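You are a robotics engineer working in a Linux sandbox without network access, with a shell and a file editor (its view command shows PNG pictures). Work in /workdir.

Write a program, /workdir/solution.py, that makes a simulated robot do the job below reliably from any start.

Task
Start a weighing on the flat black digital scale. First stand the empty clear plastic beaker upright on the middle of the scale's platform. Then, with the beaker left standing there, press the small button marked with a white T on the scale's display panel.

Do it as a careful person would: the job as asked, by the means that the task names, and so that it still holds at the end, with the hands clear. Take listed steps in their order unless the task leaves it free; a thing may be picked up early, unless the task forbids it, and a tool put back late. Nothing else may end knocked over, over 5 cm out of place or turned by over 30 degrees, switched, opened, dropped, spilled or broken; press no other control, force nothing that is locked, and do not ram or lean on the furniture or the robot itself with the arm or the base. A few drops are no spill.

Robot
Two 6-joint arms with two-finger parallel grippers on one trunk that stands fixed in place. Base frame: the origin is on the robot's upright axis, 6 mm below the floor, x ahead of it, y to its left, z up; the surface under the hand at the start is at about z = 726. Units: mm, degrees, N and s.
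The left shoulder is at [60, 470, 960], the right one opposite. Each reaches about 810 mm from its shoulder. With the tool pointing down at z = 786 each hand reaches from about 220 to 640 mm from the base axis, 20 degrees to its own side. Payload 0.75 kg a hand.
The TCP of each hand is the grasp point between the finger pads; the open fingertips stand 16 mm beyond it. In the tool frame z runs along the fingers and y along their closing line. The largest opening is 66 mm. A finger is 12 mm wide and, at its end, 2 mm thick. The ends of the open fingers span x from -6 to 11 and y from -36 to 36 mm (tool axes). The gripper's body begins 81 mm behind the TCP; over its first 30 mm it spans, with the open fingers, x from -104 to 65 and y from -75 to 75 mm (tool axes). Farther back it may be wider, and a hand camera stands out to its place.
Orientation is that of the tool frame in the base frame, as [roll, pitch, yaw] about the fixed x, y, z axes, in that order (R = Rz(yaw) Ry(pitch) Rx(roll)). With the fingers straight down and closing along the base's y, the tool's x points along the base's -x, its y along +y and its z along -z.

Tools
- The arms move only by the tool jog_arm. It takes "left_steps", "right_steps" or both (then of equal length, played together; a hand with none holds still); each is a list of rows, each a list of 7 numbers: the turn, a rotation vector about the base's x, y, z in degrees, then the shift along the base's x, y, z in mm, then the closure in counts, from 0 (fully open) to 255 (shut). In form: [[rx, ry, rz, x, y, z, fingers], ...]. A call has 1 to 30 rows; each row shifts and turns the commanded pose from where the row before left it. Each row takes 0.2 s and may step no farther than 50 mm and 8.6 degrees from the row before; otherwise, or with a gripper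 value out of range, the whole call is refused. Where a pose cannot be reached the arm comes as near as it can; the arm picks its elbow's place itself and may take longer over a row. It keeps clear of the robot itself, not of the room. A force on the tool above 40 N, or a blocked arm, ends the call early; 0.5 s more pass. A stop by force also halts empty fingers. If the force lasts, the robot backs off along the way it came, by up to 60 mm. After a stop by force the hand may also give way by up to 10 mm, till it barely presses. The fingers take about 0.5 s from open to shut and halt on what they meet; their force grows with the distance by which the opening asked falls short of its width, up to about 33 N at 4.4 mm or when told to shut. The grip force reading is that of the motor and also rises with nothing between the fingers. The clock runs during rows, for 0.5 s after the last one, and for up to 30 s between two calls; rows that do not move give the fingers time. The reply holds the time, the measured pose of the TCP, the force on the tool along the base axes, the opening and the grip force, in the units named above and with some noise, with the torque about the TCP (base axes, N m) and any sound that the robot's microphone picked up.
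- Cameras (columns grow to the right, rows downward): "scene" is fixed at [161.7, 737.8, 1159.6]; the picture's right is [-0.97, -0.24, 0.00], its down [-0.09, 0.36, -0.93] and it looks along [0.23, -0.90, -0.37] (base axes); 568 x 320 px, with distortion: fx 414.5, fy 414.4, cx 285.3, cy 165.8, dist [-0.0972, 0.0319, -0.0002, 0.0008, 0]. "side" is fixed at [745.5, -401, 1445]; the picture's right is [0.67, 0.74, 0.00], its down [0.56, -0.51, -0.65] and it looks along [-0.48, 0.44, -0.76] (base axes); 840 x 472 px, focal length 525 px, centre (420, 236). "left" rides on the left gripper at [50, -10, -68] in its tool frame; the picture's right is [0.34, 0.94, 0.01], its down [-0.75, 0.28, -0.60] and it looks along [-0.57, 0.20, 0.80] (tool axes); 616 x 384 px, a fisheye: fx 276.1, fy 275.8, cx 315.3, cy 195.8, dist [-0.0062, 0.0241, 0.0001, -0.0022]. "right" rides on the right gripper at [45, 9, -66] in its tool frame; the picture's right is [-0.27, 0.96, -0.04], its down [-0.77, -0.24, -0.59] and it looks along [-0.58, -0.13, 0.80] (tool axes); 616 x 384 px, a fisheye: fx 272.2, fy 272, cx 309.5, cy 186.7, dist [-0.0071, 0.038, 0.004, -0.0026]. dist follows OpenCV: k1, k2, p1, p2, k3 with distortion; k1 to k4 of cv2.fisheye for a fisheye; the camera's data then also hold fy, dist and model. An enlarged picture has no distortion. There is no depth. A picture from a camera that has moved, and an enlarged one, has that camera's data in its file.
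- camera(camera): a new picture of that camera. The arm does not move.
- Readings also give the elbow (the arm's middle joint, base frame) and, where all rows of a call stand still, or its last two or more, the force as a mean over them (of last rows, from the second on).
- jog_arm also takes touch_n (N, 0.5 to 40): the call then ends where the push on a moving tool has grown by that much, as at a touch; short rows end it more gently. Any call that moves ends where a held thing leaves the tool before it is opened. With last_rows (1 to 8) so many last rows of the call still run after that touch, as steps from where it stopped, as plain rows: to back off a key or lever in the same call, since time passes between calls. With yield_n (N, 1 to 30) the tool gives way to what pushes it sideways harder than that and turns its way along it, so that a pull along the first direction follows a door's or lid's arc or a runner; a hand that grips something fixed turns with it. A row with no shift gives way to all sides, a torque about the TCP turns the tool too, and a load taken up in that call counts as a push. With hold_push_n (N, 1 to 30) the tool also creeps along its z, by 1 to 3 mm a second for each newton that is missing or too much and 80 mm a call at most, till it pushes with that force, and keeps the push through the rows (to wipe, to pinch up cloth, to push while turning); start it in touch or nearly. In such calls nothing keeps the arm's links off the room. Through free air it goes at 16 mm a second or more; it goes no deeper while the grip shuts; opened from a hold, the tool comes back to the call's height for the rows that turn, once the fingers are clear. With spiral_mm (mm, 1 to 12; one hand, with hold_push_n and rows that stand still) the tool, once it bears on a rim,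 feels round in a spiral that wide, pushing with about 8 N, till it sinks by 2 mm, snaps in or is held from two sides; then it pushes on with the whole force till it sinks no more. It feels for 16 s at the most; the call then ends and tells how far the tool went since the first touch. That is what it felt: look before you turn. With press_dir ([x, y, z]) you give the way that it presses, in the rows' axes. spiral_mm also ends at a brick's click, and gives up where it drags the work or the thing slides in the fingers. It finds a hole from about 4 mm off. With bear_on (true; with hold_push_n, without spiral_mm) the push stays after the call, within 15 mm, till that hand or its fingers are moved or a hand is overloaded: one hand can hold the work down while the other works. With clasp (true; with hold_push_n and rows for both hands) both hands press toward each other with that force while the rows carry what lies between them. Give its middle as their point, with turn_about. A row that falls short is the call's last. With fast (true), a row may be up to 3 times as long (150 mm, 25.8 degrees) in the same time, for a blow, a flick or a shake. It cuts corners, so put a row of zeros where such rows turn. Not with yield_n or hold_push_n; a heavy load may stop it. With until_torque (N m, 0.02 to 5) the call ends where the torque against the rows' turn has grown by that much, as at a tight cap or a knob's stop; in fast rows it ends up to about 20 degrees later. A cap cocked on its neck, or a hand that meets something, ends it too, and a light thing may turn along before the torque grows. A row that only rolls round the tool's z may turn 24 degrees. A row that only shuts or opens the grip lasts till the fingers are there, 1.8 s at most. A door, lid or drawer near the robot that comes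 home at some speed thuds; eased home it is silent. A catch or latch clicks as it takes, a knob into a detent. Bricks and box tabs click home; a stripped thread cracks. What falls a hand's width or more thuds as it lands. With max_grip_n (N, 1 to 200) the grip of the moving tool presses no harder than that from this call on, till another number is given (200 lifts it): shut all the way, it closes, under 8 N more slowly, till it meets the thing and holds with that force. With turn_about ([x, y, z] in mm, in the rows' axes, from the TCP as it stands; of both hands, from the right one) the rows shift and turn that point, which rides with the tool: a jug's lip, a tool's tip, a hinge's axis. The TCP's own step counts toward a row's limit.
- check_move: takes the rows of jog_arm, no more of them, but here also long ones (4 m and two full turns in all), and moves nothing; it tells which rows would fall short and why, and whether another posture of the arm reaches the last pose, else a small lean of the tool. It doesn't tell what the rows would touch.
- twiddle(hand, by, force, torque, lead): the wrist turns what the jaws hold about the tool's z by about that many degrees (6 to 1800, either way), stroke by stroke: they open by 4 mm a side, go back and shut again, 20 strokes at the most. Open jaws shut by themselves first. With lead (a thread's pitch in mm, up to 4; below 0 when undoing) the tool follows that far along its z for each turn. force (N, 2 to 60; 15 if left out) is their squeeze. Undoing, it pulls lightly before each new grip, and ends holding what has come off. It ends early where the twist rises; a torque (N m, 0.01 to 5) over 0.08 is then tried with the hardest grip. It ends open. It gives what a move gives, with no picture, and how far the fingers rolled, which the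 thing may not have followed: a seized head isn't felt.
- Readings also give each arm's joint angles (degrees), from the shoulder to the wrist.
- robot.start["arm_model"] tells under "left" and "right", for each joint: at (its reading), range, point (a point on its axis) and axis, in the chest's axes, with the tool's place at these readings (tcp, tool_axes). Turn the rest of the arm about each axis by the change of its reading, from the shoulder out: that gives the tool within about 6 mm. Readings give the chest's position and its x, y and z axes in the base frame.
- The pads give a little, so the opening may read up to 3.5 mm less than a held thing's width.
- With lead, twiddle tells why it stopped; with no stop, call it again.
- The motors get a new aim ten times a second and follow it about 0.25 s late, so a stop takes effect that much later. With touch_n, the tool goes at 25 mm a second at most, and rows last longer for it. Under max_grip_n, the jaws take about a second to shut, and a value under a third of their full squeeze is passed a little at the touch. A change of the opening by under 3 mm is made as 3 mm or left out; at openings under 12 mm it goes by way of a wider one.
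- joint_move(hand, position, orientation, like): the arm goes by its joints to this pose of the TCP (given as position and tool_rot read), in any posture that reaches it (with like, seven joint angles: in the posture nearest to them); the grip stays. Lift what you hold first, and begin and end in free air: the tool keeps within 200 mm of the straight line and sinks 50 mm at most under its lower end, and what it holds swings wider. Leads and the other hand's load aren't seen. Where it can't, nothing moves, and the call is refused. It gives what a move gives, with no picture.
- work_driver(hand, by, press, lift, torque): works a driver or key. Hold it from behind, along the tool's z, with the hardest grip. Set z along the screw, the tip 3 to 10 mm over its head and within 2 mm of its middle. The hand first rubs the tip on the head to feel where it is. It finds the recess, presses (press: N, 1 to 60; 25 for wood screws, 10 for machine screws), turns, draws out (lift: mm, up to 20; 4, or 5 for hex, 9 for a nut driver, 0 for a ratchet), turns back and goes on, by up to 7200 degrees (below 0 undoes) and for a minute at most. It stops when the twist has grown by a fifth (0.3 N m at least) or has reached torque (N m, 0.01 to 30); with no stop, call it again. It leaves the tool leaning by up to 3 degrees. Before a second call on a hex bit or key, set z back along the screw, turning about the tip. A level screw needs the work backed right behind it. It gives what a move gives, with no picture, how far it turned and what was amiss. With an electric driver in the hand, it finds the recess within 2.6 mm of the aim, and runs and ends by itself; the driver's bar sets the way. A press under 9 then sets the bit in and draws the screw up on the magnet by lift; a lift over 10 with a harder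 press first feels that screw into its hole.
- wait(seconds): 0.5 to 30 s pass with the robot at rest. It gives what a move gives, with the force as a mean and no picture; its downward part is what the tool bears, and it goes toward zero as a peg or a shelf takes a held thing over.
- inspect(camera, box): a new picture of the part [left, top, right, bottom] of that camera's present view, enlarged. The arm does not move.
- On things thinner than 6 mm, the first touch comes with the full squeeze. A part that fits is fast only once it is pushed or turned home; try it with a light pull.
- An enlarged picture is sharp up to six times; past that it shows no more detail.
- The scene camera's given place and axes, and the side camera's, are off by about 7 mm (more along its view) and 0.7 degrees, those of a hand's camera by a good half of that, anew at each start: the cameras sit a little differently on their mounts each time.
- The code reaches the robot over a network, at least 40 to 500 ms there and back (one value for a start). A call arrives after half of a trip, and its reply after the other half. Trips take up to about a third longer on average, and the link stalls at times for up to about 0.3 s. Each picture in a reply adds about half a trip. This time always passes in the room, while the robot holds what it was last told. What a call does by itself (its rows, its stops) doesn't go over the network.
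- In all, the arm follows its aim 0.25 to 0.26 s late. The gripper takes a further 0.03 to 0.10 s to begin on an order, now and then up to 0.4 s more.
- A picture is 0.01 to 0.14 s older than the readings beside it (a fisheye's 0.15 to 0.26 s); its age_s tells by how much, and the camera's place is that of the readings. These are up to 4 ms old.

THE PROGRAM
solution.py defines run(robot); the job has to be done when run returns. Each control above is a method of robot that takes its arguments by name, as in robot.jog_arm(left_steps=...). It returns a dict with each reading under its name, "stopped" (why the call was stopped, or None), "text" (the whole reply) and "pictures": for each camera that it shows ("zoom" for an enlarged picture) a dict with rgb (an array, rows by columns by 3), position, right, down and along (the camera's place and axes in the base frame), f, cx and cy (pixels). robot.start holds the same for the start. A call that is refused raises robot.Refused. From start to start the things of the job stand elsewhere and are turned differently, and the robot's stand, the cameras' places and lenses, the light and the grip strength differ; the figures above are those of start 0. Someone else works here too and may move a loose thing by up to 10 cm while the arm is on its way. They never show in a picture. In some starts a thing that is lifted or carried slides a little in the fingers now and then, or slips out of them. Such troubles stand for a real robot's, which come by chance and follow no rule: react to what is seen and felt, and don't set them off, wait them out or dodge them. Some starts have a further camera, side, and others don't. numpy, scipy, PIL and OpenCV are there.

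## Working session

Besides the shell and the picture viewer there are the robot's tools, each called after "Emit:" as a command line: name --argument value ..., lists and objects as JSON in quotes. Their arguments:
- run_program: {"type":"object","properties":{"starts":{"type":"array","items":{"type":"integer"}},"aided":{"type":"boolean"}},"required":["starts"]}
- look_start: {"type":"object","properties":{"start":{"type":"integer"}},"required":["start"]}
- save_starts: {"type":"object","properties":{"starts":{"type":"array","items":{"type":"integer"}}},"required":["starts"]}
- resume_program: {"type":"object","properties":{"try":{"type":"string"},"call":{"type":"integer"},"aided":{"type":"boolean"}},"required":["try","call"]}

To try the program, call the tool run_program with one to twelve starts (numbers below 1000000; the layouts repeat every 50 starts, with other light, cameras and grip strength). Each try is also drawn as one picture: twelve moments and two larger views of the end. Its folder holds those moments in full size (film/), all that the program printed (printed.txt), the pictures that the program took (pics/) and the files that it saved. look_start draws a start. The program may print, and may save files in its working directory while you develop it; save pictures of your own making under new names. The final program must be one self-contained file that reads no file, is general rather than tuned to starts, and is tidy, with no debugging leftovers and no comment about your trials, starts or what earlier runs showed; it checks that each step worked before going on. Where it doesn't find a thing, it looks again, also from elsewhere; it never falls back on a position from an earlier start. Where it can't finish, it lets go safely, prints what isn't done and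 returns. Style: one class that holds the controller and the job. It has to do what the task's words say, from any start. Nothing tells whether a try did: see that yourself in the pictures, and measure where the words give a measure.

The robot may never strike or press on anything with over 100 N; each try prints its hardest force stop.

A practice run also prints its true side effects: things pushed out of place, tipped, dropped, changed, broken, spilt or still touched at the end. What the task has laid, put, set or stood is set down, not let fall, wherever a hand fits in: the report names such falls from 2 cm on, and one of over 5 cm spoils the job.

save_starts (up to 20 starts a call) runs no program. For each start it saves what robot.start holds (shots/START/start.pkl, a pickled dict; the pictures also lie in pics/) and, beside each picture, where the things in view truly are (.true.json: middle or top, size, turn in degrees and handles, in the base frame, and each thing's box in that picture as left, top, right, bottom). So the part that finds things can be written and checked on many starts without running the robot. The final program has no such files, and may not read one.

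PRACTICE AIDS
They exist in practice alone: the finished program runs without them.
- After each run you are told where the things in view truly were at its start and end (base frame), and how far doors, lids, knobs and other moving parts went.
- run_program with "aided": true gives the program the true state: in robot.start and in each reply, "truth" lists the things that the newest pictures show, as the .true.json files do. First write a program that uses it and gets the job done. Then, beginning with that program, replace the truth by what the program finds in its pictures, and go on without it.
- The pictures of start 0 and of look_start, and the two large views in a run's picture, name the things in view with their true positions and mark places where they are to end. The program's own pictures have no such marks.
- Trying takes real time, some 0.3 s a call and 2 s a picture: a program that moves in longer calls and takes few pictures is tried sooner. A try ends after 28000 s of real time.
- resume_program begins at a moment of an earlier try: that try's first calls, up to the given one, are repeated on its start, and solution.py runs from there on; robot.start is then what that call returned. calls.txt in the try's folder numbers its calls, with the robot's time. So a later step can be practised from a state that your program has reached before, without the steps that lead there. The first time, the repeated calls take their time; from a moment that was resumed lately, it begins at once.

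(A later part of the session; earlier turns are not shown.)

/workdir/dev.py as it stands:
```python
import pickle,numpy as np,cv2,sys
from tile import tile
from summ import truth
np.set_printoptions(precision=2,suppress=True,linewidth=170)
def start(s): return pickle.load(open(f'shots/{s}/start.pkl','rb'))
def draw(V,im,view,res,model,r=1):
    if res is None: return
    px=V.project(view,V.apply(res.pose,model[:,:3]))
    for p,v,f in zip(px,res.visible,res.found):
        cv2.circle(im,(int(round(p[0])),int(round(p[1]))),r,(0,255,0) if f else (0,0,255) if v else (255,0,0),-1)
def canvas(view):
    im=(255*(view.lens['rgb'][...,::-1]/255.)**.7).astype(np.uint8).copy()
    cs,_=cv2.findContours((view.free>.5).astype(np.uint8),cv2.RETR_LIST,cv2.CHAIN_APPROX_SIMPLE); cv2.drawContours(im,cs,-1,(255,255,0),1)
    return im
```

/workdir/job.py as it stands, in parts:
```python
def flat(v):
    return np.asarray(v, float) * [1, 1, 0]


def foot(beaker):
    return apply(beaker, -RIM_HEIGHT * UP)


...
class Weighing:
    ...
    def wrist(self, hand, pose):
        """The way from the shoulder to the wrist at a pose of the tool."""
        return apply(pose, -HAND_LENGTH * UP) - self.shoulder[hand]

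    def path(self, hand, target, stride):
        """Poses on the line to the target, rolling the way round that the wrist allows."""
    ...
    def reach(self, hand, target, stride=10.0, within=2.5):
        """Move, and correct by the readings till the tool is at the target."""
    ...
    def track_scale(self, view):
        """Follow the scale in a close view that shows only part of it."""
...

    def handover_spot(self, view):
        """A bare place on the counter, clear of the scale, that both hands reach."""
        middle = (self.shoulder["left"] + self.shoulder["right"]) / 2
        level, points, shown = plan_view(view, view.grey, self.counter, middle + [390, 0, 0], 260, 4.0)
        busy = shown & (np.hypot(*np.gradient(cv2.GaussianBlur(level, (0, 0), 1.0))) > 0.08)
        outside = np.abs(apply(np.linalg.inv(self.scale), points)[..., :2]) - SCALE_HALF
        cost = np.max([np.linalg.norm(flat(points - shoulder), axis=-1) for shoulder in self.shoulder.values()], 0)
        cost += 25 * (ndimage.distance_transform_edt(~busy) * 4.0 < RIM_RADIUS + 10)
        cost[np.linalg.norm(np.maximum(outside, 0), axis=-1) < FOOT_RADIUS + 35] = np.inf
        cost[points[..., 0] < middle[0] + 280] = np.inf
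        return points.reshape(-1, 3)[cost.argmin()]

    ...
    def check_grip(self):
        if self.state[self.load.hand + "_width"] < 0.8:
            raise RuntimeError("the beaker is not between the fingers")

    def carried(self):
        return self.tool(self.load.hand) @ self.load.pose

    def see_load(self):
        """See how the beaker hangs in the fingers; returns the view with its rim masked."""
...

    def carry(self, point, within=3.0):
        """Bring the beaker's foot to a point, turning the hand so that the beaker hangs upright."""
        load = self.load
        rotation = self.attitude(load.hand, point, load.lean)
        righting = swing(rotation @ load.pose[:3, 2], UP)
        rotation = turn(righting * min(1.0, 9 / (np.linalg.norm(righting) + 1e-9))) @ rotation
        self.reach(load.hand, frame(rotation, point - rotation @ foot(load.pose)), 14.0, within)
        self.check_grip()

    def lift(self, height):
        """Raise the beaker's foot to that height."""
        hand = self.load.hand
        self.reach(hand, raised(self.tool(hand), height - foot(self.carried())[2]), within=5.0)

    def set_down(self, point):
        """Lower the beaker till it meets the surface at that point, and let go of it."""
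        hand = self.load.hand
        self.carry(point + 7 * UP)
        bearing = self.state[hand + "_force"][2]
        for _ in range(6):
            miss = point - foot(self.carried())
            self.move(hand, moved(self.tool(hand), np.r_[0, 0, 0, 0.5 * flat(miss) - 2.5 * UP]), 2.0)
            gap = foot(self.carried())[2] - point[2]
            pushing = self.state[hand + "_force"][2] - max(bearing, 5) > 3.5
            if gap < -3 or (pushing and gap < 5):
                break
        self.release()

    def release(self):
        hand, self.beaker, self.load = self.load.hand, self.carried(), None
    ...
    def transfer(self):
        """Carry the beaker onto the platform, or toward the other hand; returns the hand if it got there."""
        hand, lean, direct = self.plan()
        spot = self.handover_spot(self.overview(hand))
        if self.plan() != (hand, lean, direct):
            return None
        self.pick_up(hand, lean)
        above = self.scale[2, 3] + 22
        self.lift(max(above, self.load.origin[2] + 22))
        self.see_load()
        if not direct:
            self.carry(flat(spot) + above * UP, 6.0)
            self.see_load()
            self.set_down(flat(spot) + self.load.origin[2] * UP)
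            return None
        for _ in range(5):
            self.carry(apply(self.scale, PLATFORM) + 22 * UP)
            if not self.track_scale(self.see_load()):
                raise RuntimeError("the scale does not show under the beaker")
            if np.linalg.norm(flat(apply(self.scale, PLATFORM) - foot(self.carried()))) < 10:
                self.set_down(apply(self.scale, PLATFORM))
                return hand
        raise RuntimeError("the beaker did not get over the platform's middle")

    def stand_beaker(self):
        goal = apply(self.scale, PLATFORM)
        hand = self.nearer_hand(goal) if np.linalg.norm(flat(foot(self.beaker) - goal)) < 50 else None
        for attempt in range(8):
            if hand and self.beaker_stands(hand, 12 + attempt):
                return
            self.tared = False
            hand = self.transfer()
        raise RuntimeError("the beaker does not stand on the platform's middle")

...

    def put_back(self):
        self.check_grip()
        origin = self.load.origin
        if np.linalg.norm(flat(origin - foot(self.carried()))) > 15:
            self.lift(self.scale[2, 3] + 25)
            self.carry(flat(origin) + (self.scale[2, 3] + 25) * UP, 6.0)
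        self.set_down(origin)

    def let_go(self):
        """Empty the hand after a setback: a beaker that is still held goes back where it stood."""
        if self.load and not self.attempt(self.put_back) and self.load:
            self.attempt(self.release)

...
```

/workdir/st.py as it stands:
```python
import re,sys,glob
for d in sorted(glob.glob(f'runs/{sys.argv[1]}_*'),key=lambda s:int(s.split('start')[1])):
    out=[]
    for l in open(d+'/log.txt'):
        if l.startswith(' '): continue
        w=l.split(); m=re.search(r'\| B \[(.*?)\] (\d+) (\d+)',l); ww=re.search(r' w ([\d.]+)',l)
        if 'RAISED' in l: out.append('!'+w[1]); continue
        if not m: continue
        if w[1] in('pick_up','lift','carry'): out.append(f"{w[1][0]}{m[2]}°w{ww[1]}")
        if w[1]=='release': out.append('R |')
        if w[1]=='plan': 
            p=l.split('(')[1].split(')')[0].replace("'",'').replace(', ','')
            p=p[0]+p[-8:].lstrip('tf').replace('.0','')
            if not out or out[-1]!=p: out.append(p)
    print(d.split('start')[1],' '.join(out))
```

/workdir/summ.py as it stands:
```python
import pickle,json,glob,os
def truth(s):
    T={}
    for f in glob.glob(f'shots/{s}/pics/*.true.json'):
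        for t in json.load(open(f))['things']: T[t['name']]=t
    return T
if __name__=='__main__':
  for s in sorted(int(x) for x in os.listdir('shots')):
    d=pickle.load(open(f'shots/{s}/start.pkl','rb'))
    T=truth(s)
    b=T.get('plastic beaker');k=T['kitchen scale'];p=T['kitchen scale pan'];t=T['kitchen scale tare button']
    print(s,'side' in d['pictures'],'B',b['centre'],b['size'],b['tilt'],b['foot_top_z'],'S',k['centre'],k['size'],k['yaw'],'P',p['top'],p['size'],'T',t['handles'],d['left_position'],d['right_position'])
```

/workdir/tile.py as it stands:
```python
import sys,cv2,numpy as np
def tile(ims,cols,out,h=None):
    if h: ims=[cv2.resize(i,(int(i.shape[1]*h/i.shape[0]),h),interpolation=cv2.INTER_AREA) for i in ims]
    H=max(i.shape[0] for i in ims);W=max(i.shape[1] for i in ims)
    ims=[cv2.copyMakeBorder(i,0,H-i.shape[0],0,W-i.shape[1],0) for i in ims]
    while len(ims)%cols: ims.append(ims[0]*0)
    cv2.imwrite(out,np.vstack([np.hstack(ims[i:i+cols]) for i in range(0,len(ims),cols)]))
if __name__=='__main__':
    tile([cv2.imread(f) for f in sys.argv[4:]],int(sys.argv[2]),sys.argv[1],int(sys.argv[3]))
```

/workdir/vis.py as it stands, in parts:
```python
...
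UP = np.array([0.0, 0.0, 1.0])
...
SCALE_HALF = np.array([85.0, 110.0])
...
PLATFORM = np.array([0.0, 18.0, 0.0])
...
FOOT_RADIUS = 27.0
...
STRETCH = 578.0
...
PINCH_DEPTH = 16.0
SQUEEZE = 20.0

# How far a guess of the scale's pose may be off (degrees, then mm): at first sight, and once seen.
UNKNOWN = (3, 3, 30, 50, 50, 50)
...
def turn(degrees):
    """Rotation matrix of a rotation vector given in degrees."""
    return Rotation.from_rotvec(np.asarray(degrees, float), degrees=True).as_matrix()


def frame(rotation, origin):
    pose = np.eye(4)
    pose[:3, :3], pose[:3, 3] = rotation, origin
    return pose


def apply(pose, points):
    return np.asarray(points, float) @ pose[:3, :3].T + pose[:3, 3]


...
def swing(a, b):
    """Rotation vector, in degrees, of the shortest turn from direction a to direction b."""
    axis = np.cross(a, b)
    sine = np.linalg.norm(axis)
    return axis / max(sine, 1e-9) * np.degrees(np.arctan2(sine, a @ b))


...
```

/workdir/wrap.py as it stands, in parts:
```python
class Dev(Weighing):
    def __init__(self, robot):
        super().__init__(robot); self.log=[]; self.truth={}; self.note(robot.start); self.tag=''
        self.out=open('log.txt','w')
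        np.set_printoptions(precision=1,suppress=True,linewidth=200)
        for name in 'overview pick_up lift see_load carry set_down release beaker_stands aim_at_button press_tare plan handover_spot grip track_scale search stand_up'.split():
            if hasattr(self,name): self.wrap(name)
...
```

Emit:
run_program --starts '[15,16,17,18,19,20,21,22,23,24,25,26]' --aided true

```text
start 15: the program ran to its end; ended at 94 s after 56 calls; force stops 0; side effects: none; picture: runs/009_start15/film.png
truly, at the start (base frame, mm): plastic beaker middle [478.0, 172.0, 772.0], turned 95.0 degrees; kitchen scale pan top [539.0, -30.0, 743.0], turned -85.0 degrees; kitchen scale tare button middle [440.0, -94.0, 745.0], slid to -0.0 (shut 0.0, open 2.0); kitchen scale middle [521.0, -32.0, 734.0], turned -85.0 degrees; tablet strip middle [649.0, 353.0, 739.0], turned -143.0 degrees; plaster pack middle [643.0, 362.0, 731.0], turned -144.0 degrees
truly, at the end (base frame, mm): plastic beaker middle [541.0, -33.0, 790.0], turned 85.0 degrees; kitchen scale pan top [539.0, -30.0, 743.0], turned -85.0 degrees; kitchen scale tare button middle [440.0, -94.0, 745.0], slid to -0.0 (shut 0.0, open 2.0); sponge middle [590.0, -469.0, 740.0]; plaster pack middle [643.0, 362.0, 731.0], turned -144.0 degrees; tablet strip middle [649.0, 353.0, 739.0], turned -143.0 degrees; digital thermometer middle [593.0, -561.0, 730.0], turned -87.0 degrees; antiseptic bottle middle [666.0, 532.0, 741.0], turned 3.0 degrees; thermometer button middle [646.0, -559.0, 735.0], slid to -0.0 (shut 0.0, open 1.0); bottle cap middle [663.0, 574.0, 741.0], turned 3.0 degrees; ointment tube middle [730.0, 401.0, 731.0], turned 9.0 degrees; tube cap middle [736.0, 362.0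, 736.0], turned 9.0 degrees; short tablet strip middle [683.0, 590.0, 744.0], turned 93.0 degrees
truly, parts that move: kitchen scale tare button slides from 0 (shut) to 2 (open) mm: -0 at the start, -0 to 2 on the way, -0 at the end; thermometer button slides from 0 (shut) to 1 (open) mm: -0 at the start, -0 to -0 on the way, -0 at the end
Done: the beaker stands on the scale and the scale is tared.

start 16: the program ran to its end; ended at 157 s after 86 calls; force stops 0; side effects: none; picture: runs/009_start16/film.png
truly, at the start (base frame, mm): plastic beaker middle [438.0, 41.0, 756.0], turned -50.0 degrees; kitchen scale pan top [480.0, -130.0, 728.0], turned -82.0 degrees; kitchen scale tare button middle [385.0, -199.0, 729.0], slid to -0.0 (shut 0.0, open 2.0); kitchen scale middle [462.0, -132.0, 719.0], turned -82.0 degrees; sponge middle [522.0, -560.0, 725.0]; plaster pack middle [561.0, 273.0, 716.0], turned -94.0 degrees; tablet strip middle [572.0, 271.0, 724.0], turned -93.0 degrees; first-aid box lid middle [727.0, -506.0, 715.0], turned -90.0 degrees
truly, at the end (base frame, mm): plastic beaker middle [482.0, -130.0, 774.0], turned -91.0 degrees; kitchen scale pan top [480.0, -130.0, 728.0], turned -82.0 degrees; kitchen scale tare button middle [385.0, -199.0, 729.0], slid to -0.0 (shut 0.0, open 2.0); tablet strip middle [572.0, 271.0, 724.0], turned -93.0 degrees; plaster pack middle [561.0, 273.0, 716.0], turned -94.0 degrees; sponge middle [522.0, -560.0, 725.0]; bottle cap middle [612.0, 475.0, 726.0], turned 3.0 degrees; kitchen scale middle [462.0, -132.0, 719.0], turned -82.0 degrees; short tablet strip middle [631.0, 490.0, 729.0], turned 92.0 degrees; tablet strip middle [577.0, 546.0, 713.0], turned 6.0 degrees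; first-aid box middle [695.0, 435.0, 747.0], turned -87.0 degrees; ointment tube middle [677.0, 301.0, 716.0], turned 8.0 degrees; tube cap middle [683.0, 262.0, 721.0], turned 8.0 degrees; digital thermometer middle [533.0, -661.0, 715.0], turned -88.0 degrees; antiseptic bottle middle [724.0, 470.0, 729.0], turned -87.0 degrees; crepe bandage middle [729.0, 312.0, 732.0]
truly, parts that move: kitchen scale tare button slides from 0 (shut) to 2 (open) mm: -0 at the start, -0 to 2 on the way, -0 at the end
Setback: the beaker has been moved
Done: the beaker stands on the scale and the scale is tared.

start 17: the program ran to its end; ended at 94 s after 63 calls; force stops 0; side effects: none; picture: runs/009_start17/film.png
truly, at the start (base frame, mm): plastic beaker middle [403.0, 153.0, 765.0], turned 58.0 degrees; kitchen scale pan top [494.0, -63.0, 737.0], turned -68.0 degrees; kitchen scale tare button middle [418.0, -152.0, 738.0], slid to -0.0 (shut 0.0, open 2.0); kitchen scale middle [477.0, -69.0, 728.0], turned -68.0 degrees; plaster pack middle [570.0, 338.0, 724.0], turned -75.0 degrees; tablet strip middle [580.0, 340.0, 733.0], turned -74.0 degrees; sponge middle [520.0, -515.0, 733.0]
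truly, at the end (base frame, mm): plastic beaker middle [496.0, -66.0, 783.0], turned 65.0 degrees; kitchen scale pan top [494.0, -63.0, 737.0], turned -68.0 degrees; kitchen scale tare button middle [418.0, -152.0, 738.0], slid to -0.0 (shut 0.0, open 2.0); tablet strip middle [580.0, 340.0, 733.0], turned -74.0 degrees; plaster pack middle [570.0, 338.0, 724.0], turned -75.0 degrees; sponge middle [520.0, -515.0, 733.0]; antiseptic bottle middle [571.0, 498.0, 734.0], turned 7.0 degrees; bottle cap middle [566.0, 540.0, 734.0], turned 7.0 degrees; ointment tube middle [644.0, 372.0, 725.0], turned 13.0 degrees; short tablet strip middle [584.0, 557.0, 738.0], turned 96.0 degrees; tube cap middle [653.0, 333.0, 730.0], turned 13.0 degrees; cut tablet strip middle [600.0, 530.0, 725.0], turned -83.0 degrees; first-aid box middle [652.0, 507.0, 756.0], turned -83.0 degrees; tablet strip middle [526.0, 609.0, 722.0], turned 11.0 degrees; crepe bandage middle [695.0, 387.0, 741.0]; digital thermometer middle [571.0, -598.0, 724.0], turned -83.0 degrees
truly, parts that move: kitchen scale tare button slides from 0 (shut) to 2 (open) mm: -0 at the start, -0 to 2 on the way, -0 at the end; thermometer button slides from 0 (shut) to 1 (open) mm: -0 at the start, -0 to -0 on the way, -0 at the end
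Setback: the beaker has been moved
Done: the beaker stands on the scale and the scale is tared.

start 18: the program ran to its end; ended at 109 s after 74 calls; force stops 0; side effects: none; picture: runs/009_start18/film.png
truly, at the start (base frame, mm): plastic beaker middle [414.0, 122.0, 775.0], turned -54.0 degrees; kitchen scale pan top [436.0, -128.0, 747.0], turned -83.0 degrees; kitchen scale tare button middle [340.0, -196.0, 748.0], slid to -0.0 (shut 0.0, open 2.0); kitchen scale middle [418.0, -130.0, 738.0], turned -83.0 degrees; plaster pack middle [563.0, 257.0, 734.0], turned -108.0 degrees; tablet strip middle [573.0, 253.0, 742.0], turned -108.0 degrees; sponge middle [399.0, -507.0, 743.0]; tube cap middle [688.0, 217.0, 740.0], turned 1.0 degrees
truly, at the end (base frame, mm): plastic beaker middle [435.0, -128.0, 793.0], turned -70.0 degrees; kitchen scale pan top [436.0, -128.0, 747.0], turned -83.0 degrees; kitchen scale tare button middle [340.0, -196.0, 748.0], slid to -0.0 (shut 0.0, open 2.0); sponge middle [399.0, -507.0, 743.0]; tablet strip middle [573.0, 253.0, 742.0], turned -108.0 degrees; plaster pack middle [563.0, 257.0, 734.0], turned -108.0 degrees; kitchen scale middle [418.0, -130.0, 738.0], turned -83.0 degrees; tablet strip middle [619.0, 513.0, 731.0], turned -1.0 degrees; first-aid box lid middle [635.0, -558.0, 733.0], turned -71.0 degrees; digital thermometer middle [419.0, -678.0, 734.0], turned -95.0 degrees; thermometer button middle [472.0, -683.0, 739.0], slid to -0.0 (shut 0.0, open 1.0); first-aid box middle [722.0, 387.0, 766.0], turned -95.0 degrees; ointment tube middle [687.0, 256.0, 735.0], turned 1.0 degrees; tape spool middle [681.0, 530.0, 742.0], turned 85.0 degrees; tube cap middle [688.0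, 217.0, 740.0], turned 1.0 degrees
truly, parts that move: kitchen scale tare button slides from 0 (shut) to 2 (open) mm: -0 at the start, -0 to 2 on the way, -0 at the end; thermometer button slides from 0 (shut) to 1 (open) mm: -0 at the start, -0 to -0 on the way, -0 at the end
Done: the beaker stands on the scale and the scale is tared.

start 19: the program ran to its end; ended at 86 s after 52 calls; force stops 0; side effects: none; picture: runs/009_start19/film.png
truly, at the start (base frame, mm): plastic beaker middle [430.0, 196.0, 767.0], turned 144.0 degrees; kitchen scale pan top [491.0, -68.0, 738.0], turned -104.0 degrees; kitchen scale tare button middle [377.0, -96.0, 740.0], slid to -0.0 (shut 0.0, open 2.0); kitchen scale middle [474.0, -64.0, 729.0], turned -104.0 degrees; plaster pack middle [595.0, 309.0, 726.0], turned -106.0 degrees; tablet strip middle [605.0, 305.0, 734.0], turned -105.0 degrees; sponge middle [520.0, -504.0, 735.0]; tube cap middle [697.0, 317.0, 731.0], turned 6.0 degrees; ointment tube middle [693.0, 356.0, 726.0], turned 6.0 degrees; first-aid box lid middle [719.0, -454.0, 725.0], turned -73.0 degrees
truly, at the end (base frame, mm): plastic beaker middle [496.0, -72.0, 785.0], turned 128.0 degrees; kitchen scale pan top [491.0, -68.0, 738.0], turned -104.0 degrees; kitchen scale tare button middle [377.0, -96.0, 740.0], slid to -0.0 (shut 0.0, open 2.0); sponge middle [520.0, -504.0, 735.0]; plaster pack middle [595.0, 309.0, 726.0], turned -106.0 degrees; tablet strip middle [605.0, 305.0, 734.0], turned -105.0 degrees; digital thermometer middle [506.0, -598.0, 725.0], turned -90.0 degrees; thermometer button middle [559.0, -599.0, 730.0], slid to -0.0 (shut 0.0, open 1.0); ointment tube middle [693.0, 356.0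, 726.0], turned 6.0 degrees; kitchen scale middle [474.0, -64.0, 729.0], turned -104.0 degrees; first-aid box lid middle [719.0, -454.0, 725.0], turned -73.0 degrees
truly, parts that move: kitchen scale tare button slides from 0 (shut) to 2 (open) mm: -0 at the start, -0 to 2 on the way, -0 at the end; thermometer button slides from 0 (shut) to 1 (open) mm: -0 at the start, -0 to -0 on the way, -0 at the end
Done: the beaker stands on the scale and the scale is tared.

start 20: the program ran to its end; ended at 135 s after 90 calls; force stops 0; side effects: none; picture: runs/009_start20/film.png
truly, at the start (base frame, mm): plastic beaker middle [448.0, 70.0, 757.0], turned 91.0 degrees; kitchen scale pan top [494.0, -104.0, 729.0], turned -78.0 degrees; kitchen scale tare button middle [403.0, -179.0, 730.0], slid to -0.0 (shut 0.0, open 2.0); sponge middle [418.0, -547.0, 725.0]; kitchen scale middle [476.0, -108.0, 720.0], turned -78.0 degrees; first-aid box lid middle [668.0, -528.0, 716.0], turned -97.0 degrees; digital thermometer middle [461.0, -649.0, 716.0], turned -95.0 degrees; thermometer button middle [514.0, -653.0, 721.0], slid to -0.0 (shut 0.0, open 1.0)
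truly, at the end (base frame, mm): plastic beaker middle [496.0, -106.0, 775.0], turned 50.0 degrees; kitchen scale pan top [494.0, -104.0, 729.0], turned -78.0 degrees; kitchen scale tare button middle [403.0, -179.0, 730.0], slid to -0.0 (shut 0.0, open 2.0); sponge middle [418.0, -547.0, 725.0]; plaster pack middle [621.0, 305.0, 717.0], turned -110.0 degrees; tablet strip middle [631.0, 301.0, 725.0], turned -110.0 degrees; kitchen scale middle [476.0, -108.0, 720.0], turned -78.0 degrees; digital thermometer middle [461.0, -649.0, 716.0], turned -95.0 degrees; thermometer button middle [514.0, -653.0, 721.0], slid to -0.0 (shut 0.0, open 1.0); first-aid box lid middle [668.0, -528.0, 716.0], turned -97.0 degrees
truly, parts that move: kitchen scale tare button slides from 0 (shut) to 2 (open) mm: -0 at the start, -0 to 2 on the way, -0 at the end; thermometer button slides from 0 (shut) to 1 (open) mm: -0 at the start, -0 to -0 on the way, -0 at the end
Setback: the beaker has been moved
Done: the beaker stands on the scale and the scale is tared.

start 21: the program ran to its end; ended at 94 s after 55 calls; force stops 0; side effects: none; picture: runs/009_start21/film.png
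truly, at the start (base frame, mm): plastic beaker middle [391.0, 111.0, 770.0], turned 117.0 degrees; kitchen scale pan top [464.0, -105.0, 741.0], turned -84.0 degrees; kitchen scale tare button middle [366.0, -171.0, 743.0], slid to -0.0 (shut 0.0, open 2.0); kitchen scale middle [446.0, -107.0, 732.0], turned -84.0 degrees; tablet strip middle [571.0, 279.0, 737.0], turned -124.0 degrees; plaster pack middle [563.0, 285.0, 729.0], turned -124.0 degrees; sponge middle [515.0, -526.0, 738.0]
truly, at the end (base frame, mm): plastic beaker middle [466.0, -105.0, 788.0], turned 97.0 degrees; kitchen scale pan top [464.0, -105.0, 741.0], turned -84.0 degrees; kitchen scale tare button middle [366.0, -171.0, 743.0], slid to -0.0 (shut 0.0, open 2.0); sponge middle [515.0, -526.0, 738.0]; plaster pack middle [563.0, 285.0, 729.0], turned -124.0 degrees; tablet strip middle [571.0, 279.0, 737.0], turned -124.0 degrees; short tablet strip middle [559.0, 529.0, 742.0], turned 97.0 degrees; tablet strip middle [500.0, 581.0, 726.0], turned 11.0 degrees; ointment tube middle [620.0, 345.0, 729.0], turned 13.0 degrees; first-aid box middle [627.0, 480.0, 760.0], turned -83.0 degrees; tube cap middle [629.0, 306.0, 734.0], turned 13.0 degrees; kitchen scale middle [446.0, -107.0, 732.0], turned -84.0 degrees; crepe bandage middle [670.0, 360.0, 745.0]; antiseptic bottle middle [653.0, 517.0, 742.0], turned -82.0 degrees; tape spool middle [557.0, 611.0, 736.0], turned -83.0 degrees; digital thermometer middle [552.0, -625.0, 728.0], turned -83.0 degrees
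truly, parts that move: kitchen scale tare button slides from 0 (shut) to 2 (open) mm: -0 at the start, -0 to 2 on the way, -0 at the end; thermometer button slides from 0 (shut) to 1 (open) mm: -0 at the start, -0 to -0 on the way, -0 at the end
Done: the beaker stands on the scale and the scale is tared.

start 22: the program ran to its end; ended at 84 s after 50 calls; force stops 0; side effects: none; picture: runs/009_start22/film.png
truly, at the start (base frame, mm): plastic beaker middle [415.0, 88.0, 759.0], turned -132.0 degrees; kitchen scale pan top [447.0, -65.0, 730.0], turned -76.0 degrees; kitchen scale tare button middle [360.0, -144.0, 732.0], slid to -0.0 (shut 0.0, open 2.0); kitchen scale middle [430.0, -69.0, 721.0], turned -76.0 degrees; sponge middle [440.0, -512.0, 727.0]; tablet strip middle [530.0, 310.0, 726.0], turned -105.0 degrees; plaster pack middle [520.0, 313.0, 718.0], turned -105.0 degrees; first-aid box lid middle [664.0, -473.0, 717.0], turned -53.0 degrees; digital thermometer middle [471.0, -615.0, 717.0], turned -90.0 degrees
truly, at the end (base frame, mm): plastic beaker middle [449.0, -65.0, 777.0], turned -141.0 degrees; kitchen scale pan top [447.0, -65.0, 730.0], turned -76.0 degrees; kitchen scale tare button middle [360.0, -144.0, 732.0], slid to -0.0 (shut 0.0, open 2.0); sponge middle [440.0, -512.0, 727.0]; tablet strip middle [530.0, 310.0, 726.0], turned -105.0 degrees; plaster pack middle [520.0, 313.0, 718.0], turned -105.0 degrees; antiseptic bottle middle [592.0, 474.0, 728.0], turned 1.0 degrees; bottle cap middle [592.0, 517.0, 728.0], turned 1.0 degrees; short tablet strip middle [612.0, 531.0, 731.0], turned 90.0 degrees; digital thermometer middle [471.0, -615.0, 717.0], turned -90.0 degrees; ointment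 tube middle [651.0, 341.0, 718.0], turned 6.0 degrees; cut tablet strip middle [625.0, 503.0, 718.0], turned -89.0 degrees; tablet strip middle [560.0, 590.0, 715.0], turned 4.0 degrees; tube cap middle [655.0, 302.0, 723.0], turned 6.0 degrees; thermometer button middle [524.0, -614.0, 722.0], slid to -0.0 (shut 0.0, open 1.0); first-aid box middle [674.0, 474.0, 749.0], turned -89.0 degrees
truly, parts that move: kitchen scale tare button slides from 0 (shut) to 2 (open) mm: -0 at the start, -0 to 2 on the way, -0 at the end; thermometer button slides from 0 (shut) to 1 (open) mm: -0 at the start, -0 to -0 on the way, -0 at the end
Done: the beaker stands on the scale and the scale is tared.

start 23: the program ran to its end; ended at 79 s after 49 calls; force stops 0; side effects: none; picture: runs/009_start23/film.png
truly, at the start (base frame, mm): plastic beaker middle [465.0, 92.0, 776.0], turned -63.0 degrees; kitchen scale pan top [520.0, -84.0, 748.0], turned -102.0 degrees; kitchen scale tare button middle [407.0, -117.0, 749.0], slid to -0.0 (shut 0.0, open 2.0); kitchen scale middle [502.0, -80.0, 739.0], turned -102.0 degrees; sponge middle [504.0, -413.0, 744.0]; plaster pack middle [624.0, 324.0, 735.0], turned -53.0 degrees; tablet strip middle [633.0, 330.0, 743.0], turned -52.0 degrees
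truly, at the end (base frame, mm): plastic beaker middle [521.0, -83.0, 794.0], turned -76.0 degrees; kitchen scale pan top [520.0, -84.0, 748.0], turned -102.0 degrees; kitchen scale tare button middle [407.0, -117.0, 749.0], slid to -0.0 (shut 0.0, open 2.0); sponge middle [504.0, -413.0, 744.0]; tablet strip middle [633.0, 330.0, 743.0], turned -52.0 degrees; plaster pack middle [624.0, 324.0, 735.0], turned -53.0 degrees; antiseptic bottle middle [638.0, 481.0, 745.0], turned 3.0 degrees; bottle cap middle [636.0, 523.0, 745.0], turned 3.0 degrees; short tablet strip middle [656.0, 539.0, 749.0], turned 92.0 degrees; digital thermometer middle [556.0, -612.0, 734.0], turned -88.0 degrees; tablet strip middle [602.0, 595.0, 732.0], turned 6.0 degrees; cut tablet strip middle [669.0, 511.0, 735.0], turned -87.0 degrees; ointment tube middle [702.0, 349.0, 735.0], turned 8.0 degrees; kitchen scale middle [502.0, -80.0, 739.0], turned -102.0 degrees; thermometer button middle [609.0, -610.0, 740.0], slid to -0.0 (shut 0.0, open 1.0); tube cap middle [707.0, 311.0, 741.0], turned 8.0 degrees
truly, parts that move: kitchen scale tare button slides from 0 (shut) to 2 (open) mm: -0 at the start, -0 to 2 on the way, -0 at the end; thermometer button slides from 0 (shut) to 1 (open) mm: -0 at the start, -0 to -0 on the way, -0 at the end
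Done: the beaker stands on the scale and the scale is tared.

start 24: the program ran to its end; ended at 109 s after 75 calls; force stops 0; side effects: none; picture: runs/009_start24/film.png
truly, at the start (base frame, mm): plastic beaker middle [479.0, 134.0, 759.0], turned -43.0 degrees; kitchen scale pan top [511.0, -125.0, 731.0], turned -110.0 degrees; kitchen scale tare button middle [394.0, -141.0, 732.0], slid to -0.0 (shut 0.0, open 2.0); kitchen scale middle [494.0, -119.0, 722.0], turned -110.0 degrees; plaster pack middle [611.0, 274.0, 718.0], turned -90.0 degrees; tablet strip middle [622.0, 274.0, 726.0], turned -89.0 degrees; tube cap middle [735.0, 254.0, 724.0], turned 3.0 degrees; ointment tube middle [733.0, 293.0, 719.0], turned 3.0 degrees
truly, at the end (base frame, mm): plastic beaker middle [510.0, -125.0, 777.0], turned -86.0 degrees; kitchen scale pan top [511.0, -125.0, 731.0], turned -110.0 degrees; kitchen scale tare button middle [394.0, -141.0, 732.0], slid to -0.0 (shut 0.0, open 2.0); sponge middle [470.0, -548.0, 727.0]; tablet strip middle [622.0, 274.0, 726.0], turned -89.0 degrees; plaster pack middle [611.0, 274.0, 718.0], turned -90.0 degrees; kitchen scale middle [494.0, -119.0, 722.0], turned -110.0 degrees; antiseptic bottle middle [681.0, 429.0, 728.0], turned -2.0 degrees; bottle cap middle [683.0, 472.0, 728.0], turned -2.0 degrees; digital thermometer middle [500.0, -651.0, 718.0], turned -93.0 degrees; tablet strip middle [655.0, 547.0, 715.0], turned 1.0 degrees; thermometer button middle [553.0, -654.0, 723.0], slid to -0.0 (shut 0.0, open 1.0); short tablet strip middle [704.0, 486.0, 732.0], turned 87.0 degrees; first-aid box lid middle [699.0, -523.0, 717.0], turned -101.0 degrees
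truly, parts that move: kitchen scale tare button slides from 0 (shut) to 2 (open) mm: -0 at the start, -0 to 2 on the way, -0 at the end; thermometer button slides from 0 (shut) to 1 (open) mm: -0 at the start, -0 to -0 on the way, -0 at the end
Done: the beaker stands on the scale and the scale is tared.

start 25: the program ran to its end; ended at 84 s after 55 calls; force stops 0; side effects: none; picture: runs/009_start25/film.png
truly, at the start (base frame, mm): plastic beaker middle [467.0, 72.0, 764.0], turned 106.0 degrees; kitchen scale pan top [493.0, -161.0, 736.0], turned -75.0 degrees; kitchen scale tare button middle [407.0, -241.0, 737.0], slid to -0.0 (shut 0.0, open 2.0); kitchen scale middle [476.0, -165.0, 727.0], turned -75.0 degrees; sponge middle [476.0, -525.0, 732.0]; plaster pack middle [647.0, 215.0, 723.0], turned -74.0 degrees; tablet strip middle [657.0, 218.0, 731.0], turned -74.0 degrees; tube cap middle [730.0, 204.0, 729.0], turned 2.0 degrees; ointment tube middle [729.0, 244.0, 723.0], turned 2.0 degrees; digital thermometer middle [479.0, -696.0, 722.0], turned -94.0 degrees
truly, at the end (base frame, mm): plastic beaker middle [496.0, -159.0, 782.0], turned 93.0 degrees; kitchen scale pan top [493.0, -161.0, 736.0], turned -75.0 degrees; kitchen scale tare button middle [407.0, -241.0, 737.0], slid to -0.0 (shut 0.0, open 2.0); sponge middle [476.0, -525.0, 732.0]; kitchen scale middle [476.0, -165.0, 727.0], turned -75.0 degrees; bottle cap middle [683.0, 424.0, 733.0], turned -4.0 degrees; tablet strip middle [657.0, 218.0, 731.0], turned -74.0 degrees; plaster pack middle [647.0, 215.0, 723.0], turned -74.0 degrees; short tablet strip middle [704.0, 436.0, 737.0], turned 86.0 degrees; digital thermometer middle [479.0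, -696.0, 722.0], turned -94.0 degrees; thermometer button middle [531.0, -700.0, 728.0], slid to -0.0 (shut 0.0, open 1.0)
truly, parts that move: kitchen scale tare button slides from 0 (shut) to 2 (open) mm: -0 at the start, -0 to 2 on the way, -0 at the end; thermometer button slides from 0 (shut) to 1 (open) mm: -0 at the start, -0 to -0 on the way, -0 at the end
Done: the beaker stands on the scale and the scale is tared.

start 26: the program ran to its end; ended at 88 s after 60 calls; force stops 0; side effects: none; picture: runs/009_start26/film.png
truly, at the start (base frame, mm): plastic beaker middle [446.0, -18.0, 769.0], turned 72.0 degrees; kitchen scale pan top [454.0, -174.0, 741.0], turned -108.0 degrees; kitchen scale tare button middle [338.0, -195.0, 742.0], slid to -0.0 (shut 0.0, open 2.0); kitchen scale middle [437.0, -169.0, 732.0], turned -108.0 degrees; sponge middle [399.0, -609.0, 737.0]; first-aid box lid middle [649.0, -583.0, 727.0], turned -58.0 degrees; plaster pack middle [607.0, 250.0, 728.0], turned -106.0 degrees; tablet strip middle [617.0, 247.0, 736.0], turned -106.0 degrees; tube cap middle [705.0, 186.0, 734.0], turned 1.0 degrees
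truly, at the end (base frame, mm): plastic beaker middle [454.0, -170.0, 787.0], turned 54.0 degrees; kitchen scale pan top [454.0, -174.0, 741.0], turned -108.0 degrees; kitchen scale tare button middle [338.0, -195.0, 742.0], slid to -0.0 (shut 0.0, open 2.0); kitchen scale middle [437.0, -169.0, 732.0], turned -108.0 degrees; sponge middle [399.0, -609.0, 737.0]; plaster pack middle [607.0, 250.0, 728.0], turned -106.0 degrees; tablet strip middle [617.0, 247.0, 736.0], turned -106.0 degrees; tablet strip middle [637.0, 482.0, 725.0], turned -1.0 degrees; first-aid box lid middle [649.0, -583.0, 727.0], turned -58.0 degrees; digital thermometer middle [436.0, -709.0, 728.0], turned -95.0 degrees; first-aid box middle [740.0, 356.0, 760.0], turned -95.0 degrees; ointment tube middle [705.0, 225.0, 729.0], turned 1.0 degrees
truly, parts that move: kitchen scale tare button slides from 0 (shut) to 2 (open) mm: -0 at the start, -0 to 2 on the way, -0 at the end
Setback: the beaker has been moved
Done: the beaker stands on the scale and the scale is tared.
```

```bash
cd /workdir && python3 st.py 009; for s in 16 17 20 26; do echo == $s; grep -B6 'pick_up RAISED' runs/009_start$s/log.txt | grep -v look | sed -E 's/\] \[.*F.*\|/] |/' | cut -c1-120; done
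```

```text
15 l35True p1°w5.9 l4°w5.3 c2°w5.3 c2°w5.3 R |
16 r35True !pick_up l5False p2°w5.2 l2°w5.1 c0°w5.1 c1°w5.0 R | r35True p3°w6.6 l4°w5.6 c3°w5.3 c1°w5.3 R |
17 l35True !pick_up r35True p1°w6.1 l13°w4.2 c9°w3.8 c9°w3.8 c9°w3.8 R |
18 l5False p1°w6.1 l2°w6.1 c2°w6.1 c2°w6.1 R | r35True p1°w5.3 l3°w4.9 c1°w4.9 c1°w4.9 R |
19 l35True p1°w6.0 l0°w6.0 c2°w6.0 c3°w6.0 R |
20 r35True !pick_up l5False p0°w6.8 l2°w6.5 c2°w6.2 c1°w6.2 R | r35True p3°w7.6 l2°w7.6 c2°w7.6 c0°w7.6 c0°w7.6 R |
21 r35True p0°w6.1 l1°w6.1 c2°w5.8 c3°w5.8 R |
22 l35True p2°w6.1 l1°w6.1 c1°w6.1 c1°w6.1 R |
23 r35True p2°w6.0 l2°w6.0 c1°w6.0 c1°w6.0 R |
24 l5False p3°w6.5 l3°w6.3 c1°w6.3 c2°w6.3 R | r35True p1°w6.1 l2°w6.1 c4°w5.7 c1°w5.5 c1°w5.5 R |
25 r35True p2°w6.3 l3°w5.5 c2°w5.2 c2°w4.4 c2°w4.4 R |
26 r35True !pick_up r35True p2°w6.1 l2°w6.1 c2°w6.1 c2°w6.1 R |
== 16
    . r [406.7  45.7 834.1] | B [484, 91, 756] 0 710 P [480, -130, 728]
    . r [407.2  46.8 834.9] | B [484, 91, 756] 0 710 P [480, -130, 728]
    . r [408.   45.4 833.2] | B [484, 91, 756] 0 710 P [480, -130, 728]
    . r [409.5  43.8 835.6] | B [484, 91, 756] 0 710 P [480, -130, 728]
24.8 pick_up RAISED the beaker has been moved | B [484, 91, 756] 0 710 P [480, -130, 728]
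== 17
    . l [370.9 154.7 851.4] | B [343, 144, 765] 0 719 P [494, -63, 737]
    . l [370.7 154.5 847.8] | B [343, 144, 765] 0 719 P [494, -63, 737]
    . l [368.2 153.9 844.2] | B [343, 144, 765] 0 719 P [494, -63, 737]
    . l [369.8 152.9 845. ] | B [343, 144, 765] 0 719 P [494, -63, 737]
21.6 pick_up RAISED the beaker has been moved | B [343, 144, 765] 0 719 P [494, -63, 737]
== 20
    . r [409.3  88.7 821.8] | B [501, 126, 757] 0 711 P [494, -104, 729]
    . r [409.4  91.7 827.6] | B [501, 126, 757] 0 711 P [494, -104, 729]
    . r [409.3  92.4 829.8] | B [501, 126, 757] 0 711 P [494, -104, 729]
    . r [409.9  91.2 833.5] | B [501, 126, 757] 0 711 P [494, -104, 729]
27.9 pick_up RAISED the beaker has been moved | B [501, 126, 757] 0 711 P [494, -104, 729]
== 26
    . r [417.   -4.7 846.8] | B [417, 51, 769] 0 723 P [454, -174, 741]
    . r [417.8  -8.6 842.7] | B [417, 51, 769] 0 723 P [454, -174, 741]
    . r [418.6  -8.7 844.8] | B [417, 51, 769] 0 723 P [454, -174, 741]
    . r [418.1  -7.4 849.5] | B [417, 51, 769] 0 723 P [454, -174, 741]
21.1 pick_up RAISED the beaker has been moved | B [417, 51, 769] 0 723 P [454, -174, 741]
```

```bash
cd /workdir && awk '/ pick_up  foot/{f=1} f{print} /set_down/{f=0}' runs/009_start17/log.txt | sed -E 's/ P \[.*//' | cut -c1-170
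```

```text
41.5 pick_up  foot [343.6 141.2 713.6] tilt [ 0. -0.] inhand [ 4.6 30.  -4. ] w 6.1 25.1 | B [341, 143, 765] 1 719
    . r [315.2 143.9 831.2] [-0.4  0.   0.   1.6  2.7 -7.5] F [-0.6, -0.4, -8.7] [ 16.1  40.9 147.1]  | B [343, 148, 797] 4 748
    . r [315.  144.  844.9] [ 0.4 -0.1  0.2  1.4  2.8  6.2] F [13.2, 28.3, -5.4] [ 16.4  41.2 146.8]  | B [344, 160, 806] 13 751
    . r [313.5 140.1 838.7] [-0.   0.2 -0.3 -0.1 -1.1  0. ] F [14.2, 26.9, -6.3] [ 16.5  40.2 147.1]  | B [342, 155, 800] 13 745
45.1 lift  foot [343.2 139.9 753.7] tilt [-0.   0.2] inhand [ 4.6 30.  -4. ] w 4.2 17.9 | B [342, 155, 800] 13 745
    look 10 right 0.99
45.1 see_load  foot [339.9 161.8 750.3] tilt [12.1  3.1] inhand [ 4.  31.   2.2] w 4.2 17.9 | B [342, 155, 800] 13 745
    . r [467.6 -50.7 850.5] [-0.4  0.2  0.4  1.7  0.8  7.2] F [8.3, 9.9, -7.4] [  8.2  38.5 151.4]  | B [501, -52, 809] 8 757
    . r [464.6 -54.6 841.1] [-0.6  0.1 -0.1 -1.3 -3.1 -2.2] F [13.1, 11.9, -2.8] [  8.1  36.5 151.6]  | B [498, -56, 800] 8 748
    . r [464.1 -52.5 842.4] [-0.   0.2 -0.2 -1.8 -1.  -0.9] F [-7.8, -9.6, 0.6] [  8.7  36.2 151.5]  | B [497, -53, 801] 9 749
51.6 carry  foot [494.6 -55.4 752.7] tilt [ 3.7 -0.2] inhand [ 4.  31.   2.2] w 3.8 17.5 | B [497, -53, 801] 9 749
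    look 11 right 0.99
51.6 see_load  foot [498.1 -49.6 753.1] tilt [ 7.1 -2.1] inhand [ 4.3 31.3  2.6] w 3.8 17.5 | B [497, -53, 801] 9 749
51.6 track_scale True goal [492.6 -64.5 734.3] lev [[0.4, -1.5], [1.3, 2.0]] foot [498.1 -49.6 753.1] tilt [ 7.1 -2.1] inhand [ 4.3 31.3  2.6] w 3.8 17.5 | B [497, -53, 8
    . r [458.8 -64.  849.9] [ 0.2  0.1 -0.1 -0.7  3.4  4. ] F [14.9, 15.4, -6.0] [ 10.2  35.8 150.3]  | B [492, -65, 808] 9 755
    . r [459.8 -67.9 847.4] [ 0.2  0.   0.   0.3 -0.5  1.5] F [9.7, 9.8, -0.6] [ 10.7  35.3 149.2]  | B [493, -69, 805] 9 753
54.1 carry  foot [492.8 -64.6 757.8] tilt [ 7.5 -1.6] inhand [ 4.3 31.3  2.6] w 3.8 17.0 | B [493, -69, 805] 9 753
    look 12 right 0.99
54.1 see_load  foot [493.  -64.8 758. ] tilt [ 7.6 -1.6] inhand [ 4.1 31.6  2.3] w 3.8 17.0 | B [493, -69, 805] 9 753
54.1 track_scale True goal [491.5 -65.5 732.7] lev [[0.4, -1.5], [1.3, 2.0]] foot [493.  -64.8 758. ] tilt [ 7.6 -1.6] inhand [ 4.1 31.6  2.3] w 3.8 17.0 | B [493, -69, 8
    . r [457.9 -70.2 833.3] [ 0.4 -0.5  0.  -0.3 -1.9  4.2] F [2.7, 1.5, 5.4] [ 11.2  32.1 148.5]  | B [491, -71, 791] 9 739
    . r [456.7 -70.  828.4] [ 0.  -0.2  0.2 -1.5 -1.7 -0.7] F [-12.2, -12.7, 3.9] [ 11.3  32.3 148.3]  | B [490, -71, 786] 9 734
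56.7 carry  foot [490.2 -67.1 739.1] tilt [ 7.4 -1.8] inhand [ 4.1 31.6  2.3] w 3.8 17.2 | B [490, -71, 786] 9 734
    . r [458.5 -66.9 828.2] [ 0.3 -0.   0.   1.2  2.3  2.3] F [-12.0, -12.0, 7.8] [ 11.5  32.3 148.2]  | B [492, -68, 787] 9 734
    . r [459.5 -65.4 827.7] [ 0.4 -0.3  0.1  1.3  2.5  2. ] F [-2.4, -1.3, 10.2] [ 12.   31.7 147.7]  | B [493, -66, 787] 9 734
    . r [459.3 -65.1 827.4] [ 0.3 -0.  -0.1  0.8  2.5  2.2] F [8.3, 9.6, 7.0] [ 12.5  31.3 147.3]  | B [493, -66, 787] 9 735
    . r [458.2 -65.5 827.1] [ 0.3 -0.4  0.2 -0.2  2.1  2.2] F [13.2, 14.3, -0.2] [ 13.1  30.4 146.3]  | B [493, -66, 787] 10 735
    . r [457.7 -66.3 827.3] [ 0.2 -0.3 -0.   0.2  1.8  2.7] F [12.2, 14.3, -0.3] [ 13.2  29.8 146.2]  | B [493, -67, 787] 10 735
    . r [457.5 -68.1 827.3] [ 0.3 -0.3 -0.1  0.4  0.6  2.5] F [12.1, 13.9, 0.7] [ 13.6  29.  145.8]  | B [493, -68, 787] 10 734
64.3 grip  | B [499, -65, 783] 0 737
    . r [461.1 -72.9 887.1] [ -0.8   0.9  -0.3   3.5  -4.7 -10.1] F [-0.5, 0.5, -10.8] [ 10.5  39.3 149. ]  | B [496, -66, 783] 0 737
65.9 release  | B [496, -66, 783] 0 737
65.9 set_down  | B [496, -66, 783] 0 737
```

```bash
cd /workdir && cp job.py job_v1.py && python3 - <<'E'
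j=open('job.py').read()
old=j[j.index('    def carry(self, point, within=3.0):'):j.index('    def set_down(self, point):')]
new='''    def carry(self, point, within=3.0):
        """Bring the beaker's foot to a point, turning the hand to right it as far as the arm reaches."""
        load = self.load
        attitude = self.attitude(load.hand, point, load.lean)
        righting = swing(attitude @ load.pose[:3, 2], UP)
        for most in (18, 12, 6, 0):
            rotation = turn(limited(righting, most)) @ attitude
            pose = frame(rotation, point - rotation @ foot(load.pose))
            if np.linalg.norm(self.wrist(load.hand, pose)) < STRETCH + 6:
                break
        self.reach(load.hand, pose, 14.0, within)
        self.check_grip()

    def carry_over(self, point):
        """Carry the beaker over a point, just clear of the scale, in legs with a look after each.

        Returns the last view.
        """
        above = flat(point) + (self.scale[2, 3] + CLEARANCE) * UP
        for _ in range(12):
            way = above - foot(self.carried())
            leg = way * UP if way[2] > 7 and np.linalg.norm(flat(way)) > 10 else limited(way, 130)
            self.carry(foot(self.carried()) + leg, 5.0)
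            view = self.see_load()
            if np.linalg.norm(flat(above - foot(self.carried()))) < 8:
                return view
        raise RuntimeError("the beaker does not get to where it should go")

'''
j=j.replace(old,new)
old=j[j.index('        above = self.scale[2, 3] + 22\n'):j.index('    def stand_beaker(self):')]
new='''        if not direct:
            self.carry_over(spot)
            self.set_down(flat(spot) + self.load.origin[2] * UP)
            return None
        for _ in range(5):
            if not self.track_scale(self.carry_over(apply(self.scale, PLATFORM))):
                raise RuntimeError("the scale does not show under the beaker")
            if np.linalg.norm(flat(apply(self.scale, PLATFORM) - foot(self.carried()))) < 10:
                self.set_down(apply(self.scale, PLATFORM))
                return hand
        raise RuntimeError("the beaker did not get over the platform's middle")

'''
j=j.replace(old,new)
old=j[j.index('    def put_back(self):'):j.index('    def let_go(self):')]
new='''    def put_back(self):
        self.check_grip()
        self.carry_over(self.load.origin)
        self.set_down(self.load.origin)

'''
j=j.replace(old,new)
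j=j.replace('''def foot(beaker):''','''def limited(v, length):
    return v * min(1.0, length / (np.linalg.norm(v) + 1e-9))


def foot(beaker):''')
open('job.py','w').write(j)
v=open('vis.py').read()
v=v.replace("SQUEEZE = 20.0\n","SQUEEZE = 20.0\nCLEARANCE = 22.0  # of the carried beaker over the scale's top\n")
open('vis.py','w').write(v)
E
python3 - <<'E'
import sys; sys.path.insert(0,'/workdir')
from dev import *
s=start(0); a=s['arm_model']['left']
print(np.array(a['point'])); print(a['range']); print(a['at'],a['tcp'])
P=np.array(a['point']); print(np.linalg.norm(P[3]-P[1]),np.linalg.norm(P[5]-P[3]),np.linalg.norm(np.array(a['tcp'])-P[5]))
E
```

```text
[[ 60.  470.  -48.1]
 [ 60.  470.    0. ]
 [ 60.  470.    0. ]
 [184.3 347.3 251.1]
 [325.3 208.  224.7]
 [395.9 138.3 211.6]
 [394.7 139.7 106.8]]
[[-175.0, 175.0], [-104.0, 70.0], [0.0, 0.0], [2.0, 178.0], [-175.0, 175.0], [-105.0, 126.0], [-175.0, 175.0]]
[44.64, 23.59, 0.01, 73.98, -0.08, 83.39, 44.69] [393.8, 140.9, 11.8]
305.8708714474132 300.02634884289745 199.82795099785213
```

```bash
cd /workdir && python3 - <<'E'
j=open('job.py').read()
j=j.replace("< STRETCH + 6:","< STRETCH + 10:")
j=j.replace('''    def handover_spot(self, view):''','''    def gap_to_scale(self, points):
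        outside = np.abs(apply(np.linalg.inv(self.scale), points)[..., :2]) - SCALE_HALF
        return np.linalg.norm(np.maximum(outside, 0), axis=-1)

    def handover_spot(self, view):''')
j=j.replace('''        outside = np.abs(apply(np.linalg.inv(self.scale), points)[..., :2]) - SCALE_HALF
        cost = np.max''','''        cost = np.max''')
j=j.replace("cost[np.linalg.norm(np.maximum(outside, 0), axis=-1) < FOOT_RADIUS + 35]","cost[self.gap_to_scale(points) < FOOT_RADIUS + 35]")
j=j.replace('''            self.carry_over(spot)
''','''            if self.track_scale(self.carry_over(spot)) and self.gap_to_scale(spot) < FOOT_RADIUS + 5:
                raise RuntimeError("the scale is in the way of the handover")
''')
open('job.py','w').write(j)
E
sed -i "s/overview pick_up lift see_load/overview pick_up see_load/" wrap.py
cat vis.py job.py wrap.py > solution.py && python3 -c "import solution"
```

```text
(no output)
```

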